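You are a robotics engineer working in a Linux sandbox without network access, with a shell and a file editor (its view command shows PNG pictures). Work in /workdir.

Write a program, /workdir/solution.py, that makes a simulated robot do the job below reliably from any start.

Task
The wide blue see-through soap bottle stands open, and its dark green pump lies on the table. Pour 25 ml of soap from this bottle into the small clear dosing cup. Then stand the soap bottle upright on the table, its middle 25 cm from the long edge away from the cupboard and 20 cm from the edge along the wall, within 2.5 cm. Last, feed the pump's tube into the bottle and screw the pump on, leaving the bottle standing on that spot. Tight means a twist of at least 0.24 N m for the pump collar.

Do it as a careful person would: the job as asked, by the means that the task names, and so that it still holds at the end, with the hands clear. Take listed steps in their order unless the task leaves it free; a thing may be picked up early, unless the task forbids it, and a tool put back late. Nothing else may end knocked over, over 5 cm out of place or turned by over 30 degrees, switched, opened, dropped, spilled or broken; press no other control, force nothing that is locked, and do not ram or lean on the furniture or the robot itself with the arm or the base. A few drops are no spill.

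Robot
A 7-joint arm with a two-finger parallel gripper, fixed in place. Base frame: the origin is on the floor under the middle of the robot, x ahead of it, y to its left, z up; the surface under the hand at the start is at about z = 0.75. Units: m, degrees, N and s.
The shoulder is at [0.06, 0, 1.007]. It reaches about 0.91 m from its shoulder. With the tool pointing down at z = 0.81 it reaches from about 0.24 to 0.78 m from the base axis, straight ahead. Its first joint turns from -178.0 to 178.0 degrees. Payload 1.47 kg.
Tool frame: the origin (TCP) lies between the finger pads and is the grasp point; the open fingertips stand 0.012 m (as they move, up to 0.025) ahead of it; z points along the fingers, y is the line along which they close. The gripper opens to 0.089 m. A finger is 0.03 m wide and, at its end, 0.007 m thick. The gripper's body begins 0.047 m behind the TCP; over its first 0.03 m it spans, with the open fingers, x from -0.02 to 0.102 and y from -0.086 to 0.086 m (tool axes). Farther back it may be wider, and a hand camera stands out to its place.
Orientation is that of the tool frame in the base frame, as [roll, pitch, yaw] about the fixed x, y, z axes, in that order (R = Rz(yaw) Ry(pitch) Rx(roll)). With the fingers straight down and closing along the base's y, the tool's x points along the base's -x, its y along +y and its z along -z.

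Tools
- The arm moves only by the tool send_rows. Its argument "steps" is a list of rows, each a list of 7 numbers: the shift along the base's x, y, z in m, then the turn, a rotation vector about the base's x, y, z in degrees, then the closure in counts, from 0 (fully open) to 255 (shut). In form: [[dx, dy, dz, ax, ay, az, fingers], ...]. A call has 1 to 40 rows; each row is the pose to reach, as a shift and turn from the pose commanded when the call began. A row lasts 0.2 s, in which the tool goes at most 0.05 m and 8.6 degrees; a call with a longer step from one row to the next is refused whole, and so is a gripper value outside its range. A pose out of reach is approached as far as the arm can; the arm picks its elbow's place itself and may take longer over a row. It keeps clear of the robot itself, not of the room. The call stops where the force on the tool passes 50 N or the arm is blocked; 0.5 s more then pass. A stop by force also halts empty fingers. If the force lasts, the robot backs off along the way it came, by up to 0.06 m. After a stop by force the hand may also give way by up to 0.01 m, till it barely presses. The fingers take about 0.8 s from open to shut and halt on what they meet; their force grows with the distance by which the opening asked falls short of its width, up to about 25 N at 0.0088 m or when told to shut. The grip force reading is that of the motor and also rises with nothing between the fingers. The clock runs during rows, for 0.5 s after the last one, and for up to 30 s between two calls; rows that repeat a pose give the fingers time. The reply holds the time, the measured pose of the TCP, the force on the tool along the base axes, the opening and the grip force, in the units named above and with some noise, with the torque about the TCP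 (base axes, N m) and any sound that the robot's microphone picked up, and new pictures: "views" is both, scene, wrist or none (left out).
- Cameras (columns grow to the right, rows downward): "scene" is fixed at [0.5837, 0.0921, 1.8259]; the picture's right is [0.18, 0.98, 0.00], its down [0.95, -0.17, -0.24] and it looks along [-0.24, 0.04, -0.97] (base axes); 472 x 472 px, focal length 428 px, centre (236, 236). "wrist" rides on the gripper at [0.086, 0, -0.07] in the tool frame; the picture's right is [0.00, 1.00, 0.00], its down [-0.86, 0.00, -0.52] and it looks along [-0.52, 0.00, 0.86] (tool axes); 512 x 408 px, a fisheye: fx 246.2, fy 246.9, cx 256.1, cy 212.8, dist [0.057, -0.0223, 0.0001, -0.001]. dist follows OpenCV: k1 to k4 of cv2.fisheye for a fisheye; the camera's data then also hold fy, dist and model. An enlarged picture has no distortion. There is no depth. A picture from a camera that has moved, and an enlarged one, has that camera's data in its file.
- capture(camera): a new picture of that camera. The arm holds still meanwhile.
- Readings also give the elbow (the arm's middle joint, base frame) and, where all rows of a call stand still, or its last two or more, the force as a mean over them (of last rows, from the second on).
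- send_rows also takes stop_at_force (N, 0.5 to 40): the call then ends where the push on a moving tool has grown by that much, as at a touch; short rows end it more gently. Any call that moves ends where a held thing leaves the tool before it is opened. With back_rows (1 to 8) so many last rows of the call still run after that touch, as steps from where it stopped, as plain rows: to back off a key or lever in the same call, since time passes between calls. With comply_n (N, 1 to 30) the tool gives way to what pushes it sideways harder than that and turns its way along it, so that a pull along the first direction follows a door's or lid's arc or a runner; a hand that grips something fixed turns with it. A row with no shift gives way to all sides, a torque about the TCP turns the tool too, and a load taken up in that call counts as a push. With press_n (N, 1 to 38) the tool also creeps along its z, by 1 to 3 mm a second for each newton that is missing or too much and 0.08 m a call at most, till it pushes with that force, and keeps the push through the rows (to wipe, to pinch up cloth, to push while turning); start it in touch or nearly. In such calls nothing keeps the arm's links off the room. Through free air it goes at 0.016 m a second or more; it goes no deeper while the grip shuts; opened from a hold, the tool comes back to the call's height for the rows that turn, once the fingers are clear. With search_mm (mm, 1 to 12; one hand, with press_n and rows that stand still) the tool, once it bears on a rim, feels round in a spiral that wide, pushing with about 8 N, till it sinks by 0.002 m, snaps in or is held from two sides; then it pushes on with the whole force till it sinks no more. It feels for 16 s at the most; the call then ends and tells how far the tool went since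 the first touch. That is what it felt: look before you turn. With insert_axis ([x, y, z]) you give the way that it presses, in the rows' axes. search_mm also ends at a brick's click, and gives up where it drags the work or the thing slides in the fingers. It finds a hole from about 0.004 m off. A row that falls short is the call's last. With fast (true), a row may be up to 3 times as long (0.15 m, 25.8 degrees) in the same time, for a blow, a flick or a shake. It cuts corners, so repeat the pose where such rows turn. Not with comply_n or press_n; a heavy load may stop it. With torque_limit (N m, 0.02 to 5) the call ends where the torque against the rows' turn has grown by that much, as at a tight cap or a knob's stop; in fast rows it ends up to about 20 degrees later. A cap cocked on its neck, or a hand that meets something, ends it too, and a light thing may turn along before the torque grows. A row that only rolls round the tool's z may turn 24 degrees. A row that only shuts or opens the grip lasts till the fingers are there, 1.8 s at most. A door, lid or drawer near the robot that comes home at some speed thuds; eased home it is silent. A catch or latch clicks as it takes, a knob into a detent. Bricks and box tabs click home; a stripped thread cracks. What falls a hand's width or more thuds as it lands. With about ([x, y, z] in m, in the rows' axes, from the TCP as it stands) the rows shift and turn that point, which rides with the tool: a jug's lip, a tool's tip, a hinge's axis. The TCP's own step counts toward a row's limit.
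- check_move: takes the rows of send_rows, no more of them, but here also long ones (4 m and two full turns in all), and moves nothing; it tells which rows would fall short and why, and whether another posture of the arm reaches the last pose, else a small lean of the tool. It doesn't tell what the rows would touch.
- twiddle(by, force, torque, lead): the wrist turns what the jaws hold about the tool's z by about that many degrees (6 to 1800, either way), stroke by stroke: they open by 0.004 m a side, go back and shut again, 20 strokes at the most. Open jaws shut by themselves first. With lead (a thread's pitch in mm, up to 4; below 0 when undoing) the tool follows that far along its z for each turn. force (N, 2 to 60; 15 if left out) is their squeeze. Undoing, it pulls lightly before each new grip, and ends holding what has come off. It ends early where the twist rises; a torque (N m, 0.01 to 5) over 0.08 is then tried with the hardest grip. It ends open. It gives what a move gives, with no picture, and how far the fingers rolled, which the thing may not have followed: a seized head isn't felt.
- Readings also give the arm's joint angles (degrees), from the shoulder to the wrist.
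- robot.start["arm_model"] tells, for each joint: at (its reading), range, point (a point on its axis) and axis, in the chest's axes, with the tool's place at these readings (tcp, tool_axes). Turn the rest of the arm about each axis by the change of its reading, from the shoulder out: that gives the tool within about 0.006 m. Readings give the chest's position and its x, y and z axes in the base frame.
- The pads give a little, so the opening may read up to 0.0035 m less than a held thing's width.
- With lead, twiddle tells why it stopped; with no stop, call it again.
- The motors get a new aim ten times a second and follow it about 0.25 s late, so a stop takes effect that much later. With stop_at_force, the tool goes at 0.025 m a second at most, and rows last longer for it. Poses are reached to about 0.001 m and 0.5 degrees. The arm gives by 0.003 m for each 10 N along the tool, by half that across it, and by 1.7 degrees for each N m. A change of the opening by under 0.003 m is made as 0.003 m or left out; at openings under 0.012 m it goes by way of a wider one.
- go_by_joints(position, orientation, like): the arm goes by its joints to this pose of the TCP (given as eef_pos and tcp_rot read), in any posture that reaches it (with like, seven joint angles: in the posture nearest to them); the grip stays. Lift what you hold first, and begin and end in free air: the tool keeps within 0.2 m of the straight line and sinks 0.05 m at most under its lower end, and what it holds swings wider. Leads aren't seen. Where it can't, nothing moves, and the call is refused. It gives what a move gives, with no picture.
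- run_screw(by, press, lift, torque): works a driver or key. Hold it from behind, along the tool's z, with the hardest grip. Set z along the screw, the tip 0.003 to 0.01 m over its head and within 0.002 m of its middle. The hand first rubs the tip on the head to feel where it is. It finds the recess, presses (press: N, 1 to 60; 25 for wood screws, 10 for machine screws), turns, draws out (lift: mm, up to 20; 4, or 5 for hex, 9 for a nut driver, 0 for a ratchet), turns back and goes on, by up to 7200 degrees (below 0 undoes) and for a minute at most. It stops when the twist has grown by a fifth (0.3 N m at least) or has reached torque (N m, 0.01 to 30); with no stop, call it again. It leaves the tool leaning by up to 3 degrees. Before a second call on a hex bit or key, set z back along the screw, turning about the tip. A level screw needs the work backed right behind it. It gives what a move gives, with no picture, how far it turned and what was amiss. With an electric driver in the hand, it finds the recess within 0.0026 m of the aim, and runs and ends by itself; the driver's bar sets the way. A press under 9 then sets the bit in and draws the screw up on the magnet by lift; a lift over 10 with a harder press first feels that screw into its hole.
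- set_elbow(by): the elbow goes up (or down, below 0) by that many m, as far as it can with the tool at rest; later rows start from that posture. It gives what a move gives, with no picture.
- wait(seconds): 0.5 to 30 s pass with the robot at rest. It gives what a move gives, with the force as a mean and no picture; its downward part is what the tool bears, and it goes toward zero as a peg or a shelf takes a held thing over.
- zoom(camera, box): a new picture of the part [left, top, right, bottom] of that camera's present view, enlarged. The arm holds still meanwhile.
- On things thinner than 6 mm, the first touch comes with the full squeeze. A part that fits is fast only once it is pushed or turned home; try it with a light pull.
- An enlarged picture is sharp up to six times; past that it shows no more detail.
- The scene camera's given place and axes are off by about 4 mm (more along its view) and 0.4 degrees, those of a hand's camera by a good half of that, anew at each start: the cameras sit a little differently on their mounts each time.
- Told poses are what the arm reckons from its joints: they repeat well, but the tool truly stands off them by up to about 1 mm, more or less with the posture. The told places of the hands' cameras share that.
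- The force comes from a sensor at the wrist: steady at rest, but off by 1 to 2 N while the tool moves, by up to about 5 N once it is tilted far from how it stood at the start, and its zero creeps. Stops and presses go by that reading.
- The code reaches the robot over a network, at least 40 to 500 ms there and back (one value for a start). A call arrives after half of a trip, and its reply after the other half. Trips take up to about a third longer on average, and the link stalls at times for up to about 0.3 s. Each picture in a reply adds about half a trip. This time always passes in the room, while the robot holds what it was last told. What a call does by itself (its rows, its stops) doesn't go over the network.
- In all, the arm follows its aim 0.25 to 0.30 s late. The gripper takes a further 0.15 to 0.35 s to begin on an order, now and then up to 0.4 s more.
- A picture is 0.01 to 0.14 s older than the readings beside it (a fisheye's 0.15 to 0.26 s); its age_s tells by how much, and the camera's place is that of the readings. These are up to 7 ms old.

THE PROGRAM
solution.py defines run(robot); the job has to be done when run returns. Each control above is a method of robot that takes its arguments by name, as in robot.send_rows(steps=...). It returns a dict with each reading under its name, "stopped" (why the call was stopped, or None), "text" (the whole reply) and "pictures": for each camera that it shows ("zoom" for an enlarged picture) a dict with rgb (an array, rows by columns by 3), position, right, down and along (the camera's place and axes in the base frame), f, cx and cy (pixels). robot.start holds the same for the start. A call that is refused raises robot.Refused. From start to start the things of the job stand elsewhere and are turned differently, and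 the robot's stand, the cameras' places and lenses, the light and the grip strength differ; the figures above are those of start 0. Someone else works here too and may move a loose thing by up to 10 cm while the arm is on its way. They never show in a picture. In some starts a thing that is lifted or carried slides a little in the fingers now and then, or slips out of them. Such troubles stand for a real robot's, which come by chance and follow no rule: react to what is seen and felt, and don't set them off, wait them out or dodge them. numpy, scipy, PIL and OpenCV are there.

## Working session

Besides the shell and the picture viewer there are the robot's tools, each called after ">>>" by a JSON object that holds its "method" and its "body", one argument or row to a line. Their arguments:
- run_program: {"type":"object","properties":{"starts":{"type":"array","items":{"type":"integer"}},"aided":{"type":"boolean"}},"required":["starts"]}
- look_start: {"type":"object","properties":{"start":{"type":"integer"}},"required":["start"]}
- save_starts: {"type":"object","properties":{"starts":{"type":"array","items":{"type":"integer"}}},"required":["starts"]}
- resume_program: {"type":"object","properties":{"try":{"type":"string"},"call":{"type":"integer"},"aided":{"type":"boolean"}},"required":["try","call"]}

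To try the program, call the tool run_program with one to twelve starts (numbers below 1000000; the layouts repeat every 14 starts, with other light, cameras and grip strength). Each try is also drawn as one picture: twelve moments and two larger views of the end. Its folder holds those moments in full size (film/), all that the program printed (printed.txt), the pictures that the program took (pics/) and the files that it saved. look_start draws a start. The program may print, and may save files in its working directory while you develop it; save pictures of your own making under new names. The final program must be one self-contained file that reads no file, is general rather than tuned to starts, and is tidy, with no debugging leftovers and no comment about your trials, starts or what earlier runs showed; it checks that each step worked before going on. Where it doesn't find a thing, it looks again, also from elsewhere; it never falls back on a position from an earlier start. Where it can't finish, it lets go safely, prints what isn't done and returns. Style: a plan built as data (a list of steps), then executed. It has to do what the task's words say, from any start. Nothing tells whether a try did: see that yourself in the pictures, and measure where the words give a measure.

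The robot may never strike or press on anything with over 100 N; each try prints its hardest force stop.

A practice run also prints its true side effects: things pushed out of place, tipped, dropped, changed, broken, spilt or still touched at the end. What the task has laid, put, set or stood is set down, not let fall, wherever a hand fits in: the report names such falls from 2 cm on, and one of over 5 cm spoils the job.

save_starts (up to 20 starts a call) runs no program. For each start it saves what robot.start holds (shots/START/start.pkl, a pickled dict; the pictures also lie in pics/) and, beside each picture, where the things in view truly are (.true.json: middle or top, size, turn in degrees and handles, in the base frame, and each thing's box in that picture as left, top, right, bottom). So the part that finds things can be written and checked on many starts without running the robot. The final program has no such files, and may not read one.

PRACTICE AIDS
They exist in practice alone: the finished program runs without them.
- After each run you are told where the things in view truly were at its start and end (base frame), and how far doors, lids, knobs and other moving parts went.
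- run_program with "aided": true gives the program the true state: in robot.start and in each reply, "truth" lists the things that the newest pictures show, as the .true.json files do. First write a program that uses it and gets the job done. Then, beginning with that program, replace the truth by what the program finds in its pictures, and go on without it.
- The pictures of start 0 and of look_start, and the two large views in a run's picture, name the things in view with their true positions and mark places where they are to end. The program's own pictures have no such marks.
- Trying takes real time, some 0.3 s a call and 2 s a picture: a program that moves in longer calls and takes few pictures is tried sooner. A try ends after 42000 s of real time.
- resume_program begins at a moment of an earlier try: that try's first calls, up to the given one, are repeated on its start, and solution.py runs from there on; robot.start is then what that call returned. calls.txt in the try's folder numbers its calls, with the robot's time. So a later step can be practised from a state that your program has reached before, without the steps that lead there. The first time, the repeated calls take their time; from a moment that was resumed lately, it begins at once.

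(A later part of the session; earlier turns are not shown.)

```bash
cd /workdir && wc -l dev/src/* dev/xdebug.py && cat dev/mk.sh && cat dev/xdebug.py
```

```text
   90 dev/src/a_head.py
  182 dev/src/b_plan.py
  162 dev/src/c_arm.py
  107 dev/src/d1_fit.py
   79 dev/src/d2_survey.py
  135 dev/src/d3_things.py
  217 dev/src/e1_hand.py
  230 dev/src/e2_job.py
   51 dev/src/f_plan.py
  129 dev/xdebug.py
 1382 total
#!/bin/bash
# dev/mk.sh "DEBUG dict" [experiment file] ; dev/mk.sh final
cd /workdir; cat dev/src/[a-f]*_*.py > solution.py
[ "$1" = final ] && exit
{ echo; echo "DEBUG = $1"; cat dev/xdebug.py $2; } >> solution.py


# ======== development wrapper (never part of the final program)
import pickle, time, os, glob
import builtins
LAST = [None]
def print(*a):
    if __name__ == '__main__': return builtins.print(*a)
    with open('log.txt', 'a') as f: builtins.print(*a, file=f)
    if not str(a[0]).startswith((' ', '==')): builtins.print(*a)
np.set_printoptions(precision=4, suppress=True, linewidth=200)
NAMES = {CUP: 'dosing cup', BOTTLE: 'soap pump bottle', PUMP: 'pump swivel', HEAD: 'pump swivel'}
THINGS = dict(CUP=CUP, BOTTLE=BOTTLE, PUMP=PUMP, HEAD=HEAD)
TRUTH, FITS, J = {}, [], [None]
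class Pk(pickle.Pickler):
    def persistent_id(self, o):
        for k, t in THINGS.items():
            if o is t: return k
        if J[0] is not None and o is J[0].arm.robot: return 'robot'
        if type(o).__name__ in ('Job','Room','Arm','Linkage','Planner','View','Survey'):
            if id(o) in self.seen: return ('ref', id(o))
            self.seen[id(o)] = o
            return ('obj', id(o), type(o).__name__, dict(o.__dict__))
        if type(o).__name__ in ('Pose','Lie'): return ('nt', type(o).__name__, list(o))
class Un(pickle.Unpickler):
    def persistent_load(self, k):
        if k == 'robot': return self.robot
        if isinstance(k, str): return THINGS[k]
        if k[0] == 'nt': return globals()[k[1]](*k[2])
        if k[0] == 'ref': return self.seen[k[1]]
        o = self.seen[k[1]] = object.__new__(globals()[k[2]]); o.__dict__.update(k[3]); return o
def save(job, name):
    with open(name, 'wb') as f:
        p = Pk(f); p.seen = {}; p.dump(job)
def say(tag):
    r = J[0].arm.reply
    print(f"   {tag} t {r['t']} p {r['eef_pos']} rot {r['tcp_rot']} F {r.get('mean force', r['force'])} T {r['ft_torque']} w {r['grip_width']} {r['finger_force']} {(r['stopped'] or '')[:90]}")
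_call = Arm.call
def call(self, control, **k):
    r = LAST[0] = _call(self, control, **k)
    for t in r.get('truth', []): TRUTH[t['name']] = t
    if control == 'send_rows' and (r['stopped'] or 'press_n' in k) and DEBUG.get('moves', 1): say(control + str({a: b for a, b in k.items() if a != 'steps'}))
    return r
Arm.call = call
_find = Edges.find
def find(self, thing, guess, *reach):
    t0 = time.process_time(); lie, s = _find(self, thing, guess, *reach); t = TRUTH.get(NAMES[thing]); e = ''
    if t:
        c = lie.base + lie.axis * {CUP: 0.024, BOTTLE: -0.067}.get(thing, 0); e = ((c - np.array(t.get('pivot', t['centre']))) * 1000).round(1)
    pose = J[0].arm.pose; g = in_tool(lie, pose)
    if DEBUG.get('fits', 1):
        print(f"      fit {thing.name} s {s:.2f} moved {((lie.base - guess.base) * 1000).round(1)} err {e}" + (f" grip {(g.base * 1000).round(1)} th {math.degrees(math.atan2(g.axis[0], g.axis[2])):.1f} y {g.axis[1] * 57:.1f} {g.side.round(1)}" if J[0].held is thing else f" side {bearing(lie.side):.0f} ax {lie.axis.round(2)}" if thing in (PUMP, HEAD) else '') + f" {time.process_time() - t0:.1f}s")
    return lie, s
Edges.find = find
_read = Job.read_cup
def read_cup(self, confirm=True):
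    r = _read(self, confirm)
    print(f"      dose {self.dose:.1f} t {self.arm.reply['t']} tilt {self.tilt if self.held else 0:.1f}")
    return r
Job.read_cup = read_cup
if DEBUG.get('dry'):
    def dry(job):
        azimuth = job.reach({a: [job.pouring(a, tilt) for tilt in (40, 55, 70, 85, 100)] for a in range(-180, 180, 15)}, ignore=CUP, mind_load=True)
        job.confirm(CUP); job.check_firm_grip(); job.dose = 25
    PLAN[:] = [s._replace(act=dry) if s.title.startswith('pour') else s for s in PLAN]
_attempt = attempt
class Stop(Exception): pass
def attempt(job, title, act, refusal):
    if title == DEBUG.get('stop'): raise Stop
    print(f"== {title} t {job.arm.reply['t']}")
    ok = _attempt(job, title, act, refusal)
    if title.startswith('check the hand'): print('   camera', job.arm.camera_error * 1000)
    if title.startswith('measure') and 'table top' in TRUTH and job.spot is not None: print('   spot err', (job.spot - np.array(TRUTH['table top']['top'][:2]) - [-0.22, 0.425]) * 1000)
    if any(title.startswith(k) for k in DEBUG.get('save', ())):
        job.arm.rest(0.5); sv = job.survey
        save(job, f"state_{job.arm.reply['t']:.1f}.pkl"); print(f"   saved {job.arm.reply['t']:.1f}")
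    return ok
_Job, _run = Job, run
def run(robot):
    global Job
    if DEBUG.get('resume'):
        f = glob.glob(f"/workdir/runs/{DEBUG['resume']}/state_{DEBUG.get('state', robot.start['t']):.1f}.pkl") or print('NO STATE', robot.start['t'])
        u = Un(open(f[0], 'rb')); u.robot, u.seen = robot, {}; job = u.load(); job.arm.reply = robot.start
    else:
        job = _Job(robot)
    J[0] = job
    for t in robot.start.get('truth', []): TRUTH[t['name']] = t
    if 'experiment' in globals(): return experiment(job)
    class Same:
        def __new__(cls, robot): return job
        free_hand = _Job.free_hand
    Job = Same
    try: _run(robot)
    except Stop: pass
    finally: Job = _Job

def quick(job, tag=''):
    v = job.arm.close_up(CUP.balls(job.places[CUP])); e = Edges(v)
    d = CUP.content(job.confirm(CUP, e), v)
    print(f"      level {d:.2f} t {job.arm.reply['t']} {tag}")
    return d
def empty_cup(job):
    """Turns the cup over, so that the report tells how much was in it."""
    arm, base = job.arm, job.places[CUP].base
    def path(a):
        R = hand_axes(a, 50); g = Pose(base + 0.036 * UP, R)
        return [shifted(g, 0.12 * UP - 0.04 * heading(a)), shifted(g, 0.05 * UP - 0.02 * heading(a)), g, shifted(g, 0.1 * UP)] + [Pose(g.p + 0.14 * UP, R @ turn(UP, r)) for r in (0, 60, 120, 180)]
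    arm.open_to(WIDEST)
    a = job.reach({a: path(a) for a in range(-180, 180, 30)}, ignore=CUP)
    P = path(a)
    arm.line(P[1]); arm.line(P[2]); arm.open_to(0.04); say('cup gripped'); arm.line(P[3]); arm.line(P[2]); arm.open_to(WIDEST); arm.line(P[1]); quick(job, 'after lift')
    arm.line(P[2]); arm.open_to(0.04)
    for p in P[3:]: arm.line(p)
    arm.line(Pose(P[-1].p, turn_onto(P[-1].R @ P[2].R.T @ UP, -UP) @ P[-1].R))
    arm.rest(10); arm.picture()

def disc(c, v):
    red, green, blue = np.moveaxis(np.log(v.rgb + 4), -1, 0); y = (green - blue - 1.1 * (red - green)).astype(np.float32)
    hs = np.arange(0.002, 0.04, 0.0001); a = np.radians(np.arange(0, 360, 4)); out = np.c_[np.cos(a), np.sin(a), 0 * a]
    def ringv(dr): return v.sample(y, v.pixels(c.base + hs[:, None, None] * UP + (0.01765 + 0.127 * hs + dr)[:, None, None] * out), 0.)
    h = hs[(ringv(-0.0004) - ringv(0.0004)).mean(1).argmax()]
    return float(np.interp(h + 0.0004, CUP.LEVELS, CUP.MILLILITRES))
def quick(job, tag='', refit=True):
    v = job.arm.close_up(CUP.balls(job.places[CUP]))
    c = job.confirm(CUP, Edges(v)) if refit else job.places[CUP]
    d = CUP.content(c, v); R = v.axes.T @ job.arm.mount.R
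    hand = angle_between(R @ [math.cos(math.radians(35)), 0, -math.sin(math.radians(35))], UP)
    print(f"      level {d:.1f} disc {disc(c, v):.1f} hand {hand:.2f} t {job.arm.reply['t']} {tag}")
    return d
```

```bash
cd /workdir && cat dev/src/e2_job* dev/src/f_plan*
```

```text
# ---------------------------------------------------------------- the job

DOSE = 25.0                     # ml
SPOT = (0.25, 0.20)             # from the table's near edge and from its edge at the wall
TIGHT = 0.24                    # N m
TRICKLE = 0.45                  # degrees from one look to the next while the soap runs
AFTERFLOW, LAG = 2.2, 1.4       # the ml, and the seconds' worth of its stream, that follow when the bottle is tipped back


class Job(Worker):
    """The steps of the job, and how far it has come."""

    def __init__(self, robot):
        super().__init__(robot)
        self.spot = None
        self.dose, self.dry_tilt = 0.0, 77.0
        self.camera_checked = self.fed = self.screwed = self.tight = self.finished = False

    @property
    def dosed(self):
        return self.dose > DOSE - 2.5

    def on_spot(self, within):
        return BOTTLE in self.places and np.linalg.norm(self.places[BOTTLE].base[:2] - self.spot) < within

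    def free_hand(self):
        if self.held:
            self.set_down(BOTTLE.resting(self.spot) if self.held is BOTTLE and self.dosed else self.first_places[self.held])

    def look_over_table(self):
        self.free_hand()
        self.survey_table()

    def check_camera(self):
        """Sees the cup from three sides: what does not agree is the error in the camera's told place."""
        sides, rows, seen = [], [], []
        for _ in range(3):
            sides.append(self.look_at(self.places[CUP].base + 0.024 * UP, 0.26, sides))
            seen.append(self.confirm(CUP).base - TABLE_Z * UP)
            rows.append(np.hstack([np.eye(3)[:, :2], self.arm.pose.R]))
        solution, squares = np.linalg.lstsq(np.vstack(rows), np.ravel(seen), rcond=None)[:2]
        if squares[0] > 0.004 ** 2:
            raise Trouble("the views of the cup do not agree")
        self.arm.camera_error += solution[2:]
        self.note(CUP, CUP.resting(solution[:2]))
        self.camera_checked = True

    def measure_spot(self):
        def spot(edges):
            return np.linalg.solve([normal for normal, _ in edges], [offset for _, offset in edges] - np.array(SPOT))

        picture = Edges(self.look_out(*LOOKOUTS[0]))
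        edges, scores = zip(*(picture.table_edge(edge, spot(self.edges)) for edge in self.edges))
        if min(scores) < 0.4:
            self.survey = self.edges = None
            raise Trouble("the table's edges do not show clearly")
        self.edges, self.spot = edges, spot(edges)

    def take_bottle(self):
        self.free_hand()
        self.take(BOTTLE)

    def pouring(self, azimuth, tilt):
        """The pose in which the tilted bottle's lip is over the cup, and its foot clear of the table."""
        ahead, cos, sin = heading(azimuth), math.cos(math.radians(tilt)), math.sin(math.radians(tilt))
        height = max(0.076, 0.035 + 0.134 * cos + 0.0225 * sin) + 0.002 * max(0, 60 - tilt)
        lip = on_table(self.places[CUP].base + 0.002 * ahead, height)
        return self.holding(lip + 0.01 * (sin * UP - cos * ahead), cos * UP + sin * ahead, hand_axes(azimuth, BOTTLE.PITCH + tilt))

    def read_cup(self, confirm=True):
        """Reads how much soap shows in the cup; returns the time of that reading."""
        view = self.arm.close_up(CUP.balls(self.places[CUP]))
        self.dose = CUP.content(self.confirm(CUP, Edges(view)) if confirm else self.places[CUP], view)
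        return self.arm.reply["t"]

    def tip(self, azimuth, by, rows):
        """Tips the hand by just so much, and keeps the lip over the cup."""
        here, aim = self.arm.pose, self.pouring(azimuth, self.tilt + by)
        R = turn(heading(azimuth + 90), by) @ here.R
        stopped = self.arm.follow(between(here, Pose(aim.p + (aim.R - R) @ self.grip.base, R), np.arange(1, rows + 1) / rows))
        if stopped:
            raise Trouble(f"the hand did not tip: {stopped}")

    def tip_till_soap_comes(self, azimuth):
        self.read_cup()
        before = self.dose
        while self.dose < before + 1:
            self.check_firm_grip()
            if self.tilt > 104:
                raise Trouble("no soap comes")
            self.tip(azimuth, *((1.3, 5) if before < 6 else (TRICKLE, 1)))
            self.arm.rest(0.5)
            self.read_cup()

    def trickle(self, azimuth):
        """Keeps a thin stream going till the soap in the cup and what will still follow make up the dose."""
        time, rate = self.read_cup(confirm=False), 0.0
        poured = self.dose
        while poured + AFTERFLOW + LAG * rate < DOSE - 1:
            self.tip(azimuth, TRICKLE, 1)
            before, then = self.dose, time
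            time = self.read_cup(confirm=False)
            rate = (rate + (self.dose - before) / (time - then)) / 2
            poured = max(self.dose, poured + 1.5)       # the level shows late while the soap only drips

    def pour(self):
        azimuth = self.reach({a: [self.pouring(a, tilt) for tilt in (40, 55, 70, 85, 100)] for a in range(-180, 180, 15)},
                             ignore=CUP, mind_load=True)
        for tilt in (55, 70, self.dry_tilt):
            self.confirm(CUP)
            self.check_firm_grip()
            self.way_out.insert(0, self.arm.pose)
            self.arm.move(self.pouring(azimuth, tilt), 0.015)
        self.tip_till_soap_comes(azimuth)
        self.dry_tilt = self.tilt - 4
        self.trickle(azimuth)
        self.tip(azimuth, -10, 3)
        self.arm.rest(3.0)
        self.arm.move(self.way_out.pop(0), 0.015)
        self.arm.rest(2.0)
        self.read_cup()
        if not self.dosed:
            raise Trouble(f"only {self.dose:.1f} ml are in the cup")

    def stand_bottle(self):
        self.set_down(BOTTLE.resting(self.spot))

    def feeding(self, azimuth, height):
        """The pose in which the pump's base is so high over the mouth, its tube in the mouth's middle."""
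        R = self.holding(0, -UP, hand_axes(azimuth, 38) @ turn(UP, 180)).R
        bend = np.interp(height, *PUMP.JOINTS.T) * self.grip.side
        return Pose(on_table(self.places[BOTTLE].base, BOTTLE.base_height + height) - R @ (self.grip.base + bend), R)

    def feed_tube(self):
        heights = (0.138, 0.10, 0.055, 0.031)
        azimuth = self.reach({a: [shifted(self.feeding(a, 0.15), -0.08 * heading(a)), *(self.feeding(a, h) for h in (*heights, 0.005))]
                              for a in range(-180, 180, 15)}, ignore=BOTTLE)
        self.way_out = [self.arm.pose]
        self.sight_pump_and_bottle()
        self.arm.move(self.feeding(azimuth, heights[0]), 0.015)
        for height, following in zip(heights, (*heights[1:], HEAD.RESTING)):
            self.way_out.insert(0, self.arm.pose)
            self.sight_pump_and_bottle()
            self.arm.line(self.feeding(azimuth, height), 0.01, stop_at_force=3.5)
            if following == HEAD.RESTING:
                above = self.lower(self.feeding(azimuth, following))
            else:
                self.arm.line(self.feeding(azimuth, following), 0.01, stop_at_force=3.5)
                above = self.arm.pose.p[2] - self.feeding(azimuth, following).p[2]
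            if above > 0.006 or not self.still_held():
                raise Trouble("the pump caught on the bottle's mouth")
        pose, head = self.arm.pose, in_room(self.grip, self.arm.pose)
        self.let_go(0.055)
        self.note(HEAD, Lie(head.base, -UP, heading(bearing(head.side))))
        self.fed = True
        back = shifted(pose, -0.06 * pose.R[:, 2])
        self.way_out = [back, shifted(back, 0.1 * UP)]

    def sight_pump_and_bottle(self):
        balls = np.vstack([PUMP.balls(in_room(self.grip, self.arm.pose)), BOTTLE.balls(self.places[BOTTLE])[2:]])
        edges = Edges(self.arm.close_up(balls))
        self.check_firm_grip(edges)
        self.confirm(BOTTLE, edges)

    def sight_head(self):
        """Looks at the bottle and the pump on it; returns how high the pump's base is over the mouth."""
        edges = Edges(self.arm.close_up(np.vstack([HEAD.balls(self.places[HEAD]), BOTTLE.balls(self.places[BOTTLE])])))
        mouth = self.confirm(BOTTLE, edges).base
        head = self.sight(HEAD, Lie(mouth + 0.012 * UP, -UP, self.places[HEAD].side), edges)
        if head is None:
            self.fed = self.screwed = self.tight = False
            self.forget(HEAD)
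            self.miss(PUMP, mouth)
            raise Trouble("the pump is not on the bottle")
        self.note(HEAD, head)
        return head.base[2] - mouth[2]

    def grip_collar(self, sweep, height):
        """Takes the collar from above, with the nozzle between the fingers and room to turn."""
        def path(lean):
            azimuth, at = bearing(self.places[HEAD].side) + lean, on_table(self.places[BOTTLE].base, BOTTLE.base_height + height)
            return [Pose(at + 0.08 * UP, hand_axes(azimuth, 90)), *(Pose(at, hand_axes(azimuth - a, 90)) for a in range(0, sweep + 1, 30))]

        self.arm.open_to(0.06)
        for _ in range(3):
            expected = self.places[HEAD].side
            lean = self.reach({lean: path(lean) for lean in (0, 180)}, ignore=HEAD)
            over = self.sight_head()
            if angle_between(expected, self.places[HEAD].side) < 25:
                break
        above, at = path(lean)[:2]
        self.arm.move(above)
        self.way_out = [above]
        if self.arm.line(at, 0.01, stop_at_force=5):
            raise Trouble("the fingers met something on their way to the collar")
        self.arm.shut()
        if abs(self.arm.opening - PUMP.width) > 0.003:
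            self.arm.open_to(0.06)
            raise Trouble("the fingers did not shut on the collar")
        return over

    def twist(self, press, sweep, pace, limit):
        """Presses the collar down and turns it clockwise; returns the twist that it then bears."""
        start = self.arm.pose
        self.arm.follow([start] * 8, press_n=press)
        pose, zero = self.arm.pose, self.arm.reply["ft_torque"][2]
        self.arm.follow([Pose(pose.p, turn(UP, -a) @ pose.R) for a in range(pace, sweep + 1, pace)], press_n=press, torque_limit=limit)
        torque = self.arm.reply["ft_torque"][2] - zero
        head = self.places[HEAD]
        self.places[HEAD] = head._replace(side=heading(bearing(self.arm.pose.R @ start.R.T @ head.side)))
        return torque

    def release_collar(self):
        self.arm.follow([self.arm.pose] * 5, press_n=1)
        self.arm.open_to(0.06)
        self.way_out = [shifted(self.arm.pose, 0.08 * UP)]

    def screw_pump(self):
        self.grip_collar(180, 0.008)
        torque = self.twist(18, 180, 10, 0.09)
        self.release_collar()
        self.screwed = torque > 0.08

    def tighten(self):
        self.tight = True

    def leave(self):
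        self.finished = True


# ---------------------------------------------------------------- the plan

Step = namedtuple("Step", "title act due tries")

# The first step that is due is done next, so a step is done again if its result is lost.
PLAN = [
    Step("set down what has slid in the fingers", Job.free_hand, lambda job: job.loose, 8),
    Step("look over the table", Job.look_over_table, lambda job: job.survey is None, 8),
    Step("find the dosing cup", lambda job: job.find(CUP), lambda job: not job.dosed and CUP not in job.places, 6),
    Step("check the hand's camera", Job.check_camera, lambda job: not job.camera_checked, 4),
    Step("measure out the bottle's spot", Job.measure_spot, lambda job: job.spot is None, 3),
    Step("find the soap bottle", lambda job: job.find(BOTTLE), lambda job: job.held is not BOTTLE and BOTTLE not in job.places, 8),
    Step("pick up the bottle", Job.take_bottle,
         lambda job: job.held is not BOTTLE and not job.fed and not (job.dosed and job.on_spot(0.012)), 8),
    Step("pour the dose into the cup", Job.pour, lambda job: not job.dosed, 6),
    Step("stand the bottle on its spot", Job.stand_bottle, lambda job: job.held is BOTTLE, 6),
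    Step("find the pump", lambda job: job.find(PUMP), lambda job: not job.fed and job.held is None and PUMP not in job.places, 8),
    Step("pick up the pump", lambda job: job.take(PUMP), lambda job: not job.fed and job.held is None, 8),
    Step("feed the tube into the bottle", Job.feed_tube, lambda job: not job.fed, 8),
    Step("screw the pump down", Job.screw_pump, lambda job: not job.screwed, 10),
    Step("tighten the collar", Job.tighten, lambda job: not job.tight, 4),
    Step("check the work and take the hand away", Job.leave, lambda job: not job.finished, 4),
]


def attempt(job, title, act, refusal):
    """Does a step and backs out of it; returns whether it worked."""
    try:
        act(job)
        job.withdraw()
        return True
    except (Trouble, refusal) as trouble:
        print(f"{title}: {trouble}")
        job.recover()
        return False


def run(robot):
    job, tries, failed_sides = Job(robot), Counter(), defaultdict(list)
    while step := next((step for step in PLAN if step.due(job)), None):
        tries[step.title] += 1
        job.shunned = failed_sides[step.title]
        if tries[step.title] > step.tries:
            attempt(job, "let go", Job.free_hand, robot.Refused)
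            print("Not done:", "; ".join(step.title for step in PLAN if step.due(job)))
            return
        if not attempt(job, step.title, step.act, robot.Refused):
            job.shunned.append(job.side)
    print(f"Done, with {job.dose:.1f} ml in the cup.")
```

```bash
cd /workdir && cat dev/src/e1_hand* dev/src/d3_things*
```

```text
# ---------------------------------------------------------------- finding and handling things

# Places (x, y) of the hand, with its azimuth and pitch, from which all of the table shows.
LOOKOUTS = [(0.29, 0.38, 180, 90), (0.29, 0.10, 180, 90), (0.29, -0.20, 180, 90),
            (0.40, -0.25, 0, 60), (0.42, 0.08, 0, 60), (0.40, 0.38, 0, 60),
            (0.62, 0.38, 0, 60), (0.70, 0.10, 0, 60), (0.66, -0.20, 0, 60)]


class Worker:
    """Keeps track of the things on the table and in the hand, and moves among them."""

    def __init__(self, robot):
        self.room = Room()
        self.arm = Arm(robot, self.room)
        self.survey = self.edges = None
        self.surveys = 0
        self.places = {}                # thing: how it rests
        self.missing = {}               # thing: where it was last
        self.held = self.grip = None    # the thing in the hand, and how it lies in the tool's frame
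        self.first_places = {}          # thing: how it rested when it was first picked up
        self.way_out = []               # poses that lead from the work back to free air
        self.side, self.shunned = 0, [] # the side last worked from, and those from which this step has failed

    @property
    def tilt(self):
        return angle_between(self.arm.pose.R @ self.grip.axis, UP)

    @property
    def loose(self):
        return self.held is not None and self.held.is_loose(self.grip)

    def reach(self, paths, ignore=None, mind_load=False, handicaps=None):
        """Goes to the beginning of the best of the paths, {angle: poses}, and returns its angle."""
        def cost(choice):
            failures = sum(abs(wrapped(choice.key - side)) < 50 for side in self.shunned)
            return choice.cost + 3 * failures + (handicaps[choice.key] if handicaps else 0)

        balls = np.vstack([HAND_BALLS, self.held.balls(self.grip)]) if self.held else HAND_BALLS
        upright = (self.grip.axis, max(45, self.tilt + 2)) if self.held is BOTTLE else None
        choices = self.arm.planner.choices(paths, self.arm.q, balls if mind_load else HAND_BALLS, ignore)
        for choice in sorted(choices, key=cost)[:8]:
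            if self.arm.travel(choice.q, balls, upright):
                self.side = choice.key
                return choice.key
        raise Trouble("the arm finds no free way there")

    def look_at(self, point, distance, avoid=()):
        """Aims the hand's camera at a point from a side not yet used, and returns that side."""
        sight = self.arm.mount.p + distance * unit([-0.28, 0, 0.96])
        axes = {a: hand_axes(a, 68) for a in range(-180, 180, 30) if all(abs(wrapped(a - used)) >= 60 for used in avoid)}
        return self.reach({a: [Pose(point - R @ sight, R)] for a, R in axes.items()}, mind_load=True)

    def look_out(self, x, y, azimuth, pitch):
        """A picture from about that lookout, a little elsewhere with each new survey."""
        aside = 0.025 * heading(110 * self.surveys) * (self.surveys > 1)
        self.reach({lean: [Pose(on_table((x, y), 0.39) + aside, hand_axes(azimuth + lean, pitch))] for lean in (-10, 0, 10)})
        return self.arm.picture()

    def survey_table(self):
        self.surveys += 1
        views = []
        for lookout in LOOKOUTS:
            views.append(self.look_out(*lookout))
            if lookout in LOOKOUTS[0:3:2]:
                views.append(self.arm.overview())
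        self.survey = Survey(views, self.edges)
        self.edges, self.missing, self.room.things = self.survey.edges, {}, {}
        self.room.wall = self.edges[1]
        self.room.set_clutter(self.survey.heights())
        for thing, lie in self.places.items():
            self.note(thing, lie)

    def search_about(self, point):
        """A survey of the table round a point, seen from two sides and from above."""
        sides, views = [], []
        for _ in range(2):
            sides.append(self.look_at(on_table(point), 0.42, sides))
            views += [self.arm.picture(), self.arm.overview()]
        return Survey(views, self.edges, hand_full=self.held is not None)

    def find(self, thing):
        last = self.missing.pop(thing, None)
        survey = self.survey if last is None else self.search_about(last)
        for guess in survey.candidates(thing, last):
            try:
                self.look_at(thing.balls(guess)[:, :3].mean(axis=0), 0.3)
            except Trouble:
                continue
            lie = self.sight(thing, guess)
            if lie is not None:
                return self.note(thing, lie)
        self.survey = None
        raise Trouble(f"the {thing.name} is nowhere to be seen")

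    def sight(self, thing, guess, edges=None):
        """How a thing lies near a guess, by a close look, or None if it is not there."""
        edges = edges or Edges(self.arm.close_up(thing.balls(guess)))
        lie, score = edges.find(thing, guess, *((thing.play_in_hand, self.arm.pose) if thing is self.held else (thing.play,)))
        return lie if score > thing.good_fit else None

    def note(self, thing, lie):
        self.places[thing] = lie
        self.room.put(thing, thing.balls(lie))

    def forget(self, thing):
        self.places.pop(thing, None)
        self.room.things.pop(thing, None)

    def miss(self, thing, point):
        """Notes that a thing is somewhere about a point, and keeps the arm off all that part of the table."""
        self.forget(thing)
        self.missing[thing] = point
        self.room.things[thing] = np.array([[*on_table(point, thing.base_height - 0.08), 0.15]])

    def confirm(self, thing, edges=None):
        """Looks whether a thing still rests where it did, and returns its exact lie."""
        lie = self.sight(thing, self.places[thing], edges)
        if lie is None:
            self.miss(thing, self.places[thing].base)
            raise Trouble(f"the {thing.name} is not where it was")
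        self.note(thing, lie)
        return lie

    def check_grip(self, edges=None):
        """Looks how the held thing lies in the fingers, for it may have slid."""
        lie = self.sight(self.held, in_room(self.grip, self.arm.pose), edges)
        if lie is None or not self.still_held():
            raise Trouble(f"the {self.held.name} does not show in the fingers")
        self.grip = in_tool(lie, self.arm.pose)

    def check_firm_grip(self, edges=None):
        self.check_grip(edges)
        if self.loose:
            raise Trouble(f"the {self.held.name} has slid in the fingers")

    def holding(self, base, axis, R):
        """The pose, with axes near R, that brings the held thing's base and axis there."""
        R = turn_onto(R @ self.grip.axis, axis) @ R
        return Pose(base - R @ self.grip.base, R)

    def take(self, thing):
        def path(angle):
            return thing.way_in(thing.grasp(self.places[thing], angle))

        self.arm.open_to(thing.opening)
        angle = self.reach({angle: path(angle) for angle in thing.grasps}, ignore=thing, handicaps=thing.grasps)
        for stage in (1, 2, 3):
            if stage < 3:
                self.confirm(thing)
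            self.way_out = path(angle)[stage - 1::-1]
            self.arm.move(path(angle)[stage], 0.015)
        lie = self.confirm(thing)
        if np.linalg.norm(path(angle)[-1].p - self.arm.pose.p) > 0.007:
            raise Trouble(f"the {thing.name} is not between the fingers")
        self.arm.shut()
        if abs(self.arm.opening - thing.width) > 0.004:
            self.arm.open_to(thing.opening)
            raise Trouble(f"the fingers did not shut on the {thing.name} as they should")
        self.held, self.grip = thing, in_tool(lie, self.arm.pose)
        self.first_places.setdefault(thing, thing.resting(lie.base, bearing(lie.axis)))
        self.forget(thing)
        self.way_out = []
        self.arm.move(shifted(self.arm.pose, 0.07 * UP), 0.015)
        self.check_grip()

    def lower(self, pose, force=3.5):
        """Goes down toward a pose, and a little past it, till something bears; returns how far above it."""
        for _ in range(3):
            before = self.arm.pose.p[2]
            self.arm.line(shifted(pose, -0.012 * UP), 0.01, stop_at_force=force)
            above = self.arm.pose.p[2] - pose.p[2]
            if above < 0.004 or before - self.arm.pose.p[2] < 0.002 or not self.still_held():
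                break
        return above

    def set_down(self, lie):
        """Sets the held thing down to rest as `lie`, and lets go of it."""
        def path(angle):
            down = self.holding(lie.base, lie.axis, thing.grasp(lie, angle).R)
            return [shifted(down, 0.07 * UP), *thing.way_in(down)[::-1]]

        thing = self.held
        angle = self.reach({angle: path(angle) for angle in thing.grasps})
        self.check_grip()
        above, down = path(angle)[:2]
        self.way_out = [above]
        self.arm.move(shifted(down, 0.045 * UP))
        if not -0.011 < self.lower(down) < 0.012:
            raise Trouble(f"the {thing.name} did not meet the table where it should")
        self.let_go(thing.opening)
        self.note(thing, lie)
        self.way_out = thing.way_in(self.arm.pose)[-2::-1]
        self.withdraw()
        self.confirm(thing)

    def let_go(self, opening):
        self.arm.open_to(opening)
        self.held = self.grip = None

    def still_held(self):
        return self.held is None or self.arm.opening > self.held.width - 0.006

    def withdraw(self):
        """Backs out of the work into free air."""
        while self.way_out:
            self.arm.line(self.way_out.pop(0), 0.02)

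    def recover(self):
        """After trouble: notices a thing that has left the fingers, and backs out."""
        self.arm.rest(1.0)
        if not self.still_held():
            print(f"the {self.held.name} slipped out of the fingers")
            self.miss(self.held, in_room(self.grip, self.arm.pose).base)
            self.let_go(WIDEST)
        self.withdraw()


# ---------------------------------------------------------------- the things of the job

def ring(radius, height):
    return [(*(radius * heading(a)[:2]), height) for a in range(0, 360, 45)]


def marks(inside, outside):
    """Weighted points, from millimetres, that lie in a thing on the table or just outside it."""
    return np.array([(*np.divide(point, 1000), sign / len(points))
                     for points, sign in ((inside, 1), (outside, -1)) for point in points])


class Thing:
    """A turned thing: `shape` to know it by, `girth` as balls (place on its axis, radius) that cover it."""

    headings = [0]
    base_height, slope = 0.0, 90.0                              # how it rests on the table
    play = (0.015, 0.015, 0.004, 0, 0, 0, 0)                    # how far a guess of its place may be off
    good_fit = 0.38

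    def outline(self, lie, eye):
        return self.shape.outline(lie.base, lie.axis, eye)

    def balls(self, lie):
        return np.array([(*(lie.base + along * lie.axis), radius) for along, radius in self.girth])

    def is_loose(self, grip):
        """Whether it lies in the fingers so far from how it should that it has to be taken anew."""
        lie = self.resting((0, 0))
        best = in_tool(lie, self.grasp(lie, min(self.grasps, key=self.grasps.get)))
        return np.linalg.norm(grip.base - best.base) > self.loose_at[0] or angle_between(grip.axis, best.axis) > self.loose_at[1]

    def resting(self, xy, angle=0):
        side = heading(angle - 90)
        return Lie(on_table(xy, self.base_height), turn(side, self.slope) @ heading(angle), side)


class Cup(Thing):
    """Measured from its foot."""

    name = "dosing cup"
    shape = Shape([[(1, 18.3), (47, 24.15)]], rings=[(48, 24.45), (1, 18.05)], spacing=2.0)
    girth = [(0.012, 0.022), (0.036, 0.028)]
    marks = marks(ring(11, 5) + ring(17, 45), ring(36, 5) + ring(36, 45) + ring(12, 110))
    play, good_fit = (0.015, 0.015, 0.013, 0, 0, 0, 0), 0.32
    LEVELS, MILLILITRES = [0.001, 0.0092, 0.0172, 0.0244, 0.0313, 0.0376, 0.048], [0, 10, 20, 30, 40, 50, 68]

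    def content(self, lie, view):
        """Millilitres of soap, by how high its yellow stands on the far wall."""
        height, angle = np.meshgrid(np.arange(0, 0.046, 0.0001), np.radians(np.r_[-50:-12, 13:51]), indexing="ij")
        away = unit((lie.base - view.position) * [1, 1, 0])
        out = np.cos(angle)[..., None] * away + np.sin(angle)[..., None] * np.cross(UP, away)
        wall = lie.base + height[..., None] * UP + (0.01765 + 0.127 * height)[..., None] * out
        red, green, blue = np.moveaxis(np.log(view.sample(view.rgb, view.pixels(wall), 0.0) + 4), -1, 0)
        yellow = np.median(green - blue - 1.1 * (red - green), axis=1)
        wet = np.nonzero(yellow > np.median(yellow[-40:]) + 0.16)[0]
        return float(np.interp(height[wet[-1], 0] + 0.00018, self.LEVELS, self.MILLILITRES)) if len(wet) else 0.0


class Bottle(Thing):
    """Measured from its mouth, with its axis pointing out of it."""

    name = "soap bottle"
    shape = Shape([[(-134, 0), (-134, 29.1), (-128, 32.55), (-43, 32.55), (-37, 31.9), (-30.8, 29.4), (-24.9, 24.6), (-20.7, 17.4)],
                   [(-44, 31.45), (-43, 31.45), (-37.3, 30.8), (-31.4, 28.4), (-25.8, 23.9), (-21.8, 17.1)]],
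                  rings=[(0, 11.25), (0, 9.1)] * 2)
    girth = [(-0.108, 0.04), (-0.075, 0.036), (-0.048, 0.035), (-0.01, 0.016)]
    marks = marks(ring(20, 50) + ring(22, 90) + ring(5, 120), ring(50, 50) + ring(48, 90) + ring(40, 120))
    base_height = 0.134
    width, opening = 0.062, WIDEST
    play_in_hand, loose_at = (0.035, 0.004, 0.035, 2, 25, 2, 0), (0.018, 20)
    PITCH = 35
    grasps = dict.fromkeys(range(-180, 180, 15), 0)             # azimuth: handicap

    def grasp(self, lie, azimuth):
        R = hand_axes(azimuth, self.PITCH)
        return Pose(lie.base - 0.056 * UP - 0.004 * R[:, 2], R)

    def way_in(self, grasp):
        back = -heading(bearing(grasp.R[:, 2]))
        return [shifted(grasp, by) for by in (0.085 * back + 0.09 * UP, 0.085 * back + 0.02 * UP, 0.04 * back, 0)]


class Pump(Thing):
    """Measured from the top of its collar toward the tip of its tube, which bends to its `side`."""

    name = "pump"
    TOP = [[(-32.7, 7.7), (-20.3, 7.7), (-20.3, 5)], [(-16, 4.05), (-8, 4.05)], [(-7.9, 4), (-7.9, 8.6), (-2, 8.6)],
           [(1, 11), (1, 13.7), (22.3, 13.7), (22.3, 6)]]
    BANDS = [(22.3, 13.7), (1, 13.7), (-7.9, 8.6), (-20.3, 7.7)]
    shape = Shape(TOP + [[(24, 5.65), (32, 5.65)], [(32, 5.65), (35.7, 3.75)], [(35.7, 3.75), (42.6, 3.75)],
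                         [(42.6, 3.75), (46.1, 2.2)]], bands=BANDS, spacing=1.5)
    JOINTS = np.array([(46, 0), (81, 0), (105, 1.0), (125.9, 4.2)]) / 1000      # of the tube, along and across
    TUBE = [Shape([[(0, 2.2), (35, 2.2)]]), Shape([[(0, 2.2), (24, 2.2)]]),
            Shape([[(0, 2.2), (21.1, 2.2)]], bands=[(21.1, 2.2)] * 2)]
    girth = [(-0.026, 0.02), (0.012, 0.018), (0.045, 0.012), (0.07, 0.012), (0.095, 0.012), (0.118, 0.012)]
    marks = marks([(s, 0, 13) for s in (-28, -5, 5, 15, 30)] + [(10, -8, 13), (10, 8, 13)] + [(s, 0, 22) for s in range(45, 120, 18)],
                  [(s, w, 13) for s in (-10, 15, 45, 75, 105) for w in (-25, 25)] + [(-55, 0, 13)])
    headings = range(0, 360, 5)
    base_height, slope = 0.013, 6.6
    width, opening = 0.0274, 0.05
    play = (0.015, 0.015, 0.005, 5, 5, 10, 180)
    play_in_hand, loose_at = (0.014, 0.004, 0.014, 4, 20, 4, 180), (0.01, 20)
    grasps = {45: 0, 55: 3, 75: 12, 95: 12, 115: 12}            # pitch: handicap

    def outline(self, lie, eye):
        joints = [lie.base + along * lie.axis + across * lie.side for along, across in self.JOINTS]
        tube = [shape.outline(a, unit(b - a), eye) for shape, a, b in zip(self.TUBE, joints, joints[1:])]
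        return joined(super().outline(lie, eye), *tube)

    def grasp(self, lie, pitch):
        return Pose(on_table(lie.base + 0.004 * lie.axis, 0.0295), hand_axes(bearing(lie.axis), pitch))

    def way_in(self, grasp):
        return [shifted(grasp, -back * grasp.R[:, 2]) for back in (0.14, 0.05, 0.02, 0)]


class PumpHead(Thing):
    """What shows of the pump when it sits on the bottle; its nozzle points to its `side`."""

    name = "pump's head"
    shape = Shape(Pump.TOP, bands=Pump.BANDS, spacing=1.5)
    NOZZLE = Shape([[(10, 3.0), (33, 2.6), (36, 1.0)]], spacing=1.0)
    girth = [(-0.03, 0.038), (0.012, 0.018)]
    play = (0.004, 0.004, 0.012, 0, 0, 0, 180)
    SEATED, RESTING, PERCHED = 0.005, 0.009, 0.022              # heights of its base over the bottle's mouth

    def outline(self, lie, eye):
        nozzle = self.NOZZLE.outline(lie.base - 0.036 * lie.axis, unit(lie.side + 0.18 * lie.axis), eye)
        return joined(super().outline(lie, eye), nozzle)


CUP, BOTTLE, PUMP, HEAD = Cup(), Bottle(), Pump(), PumpHead()
```

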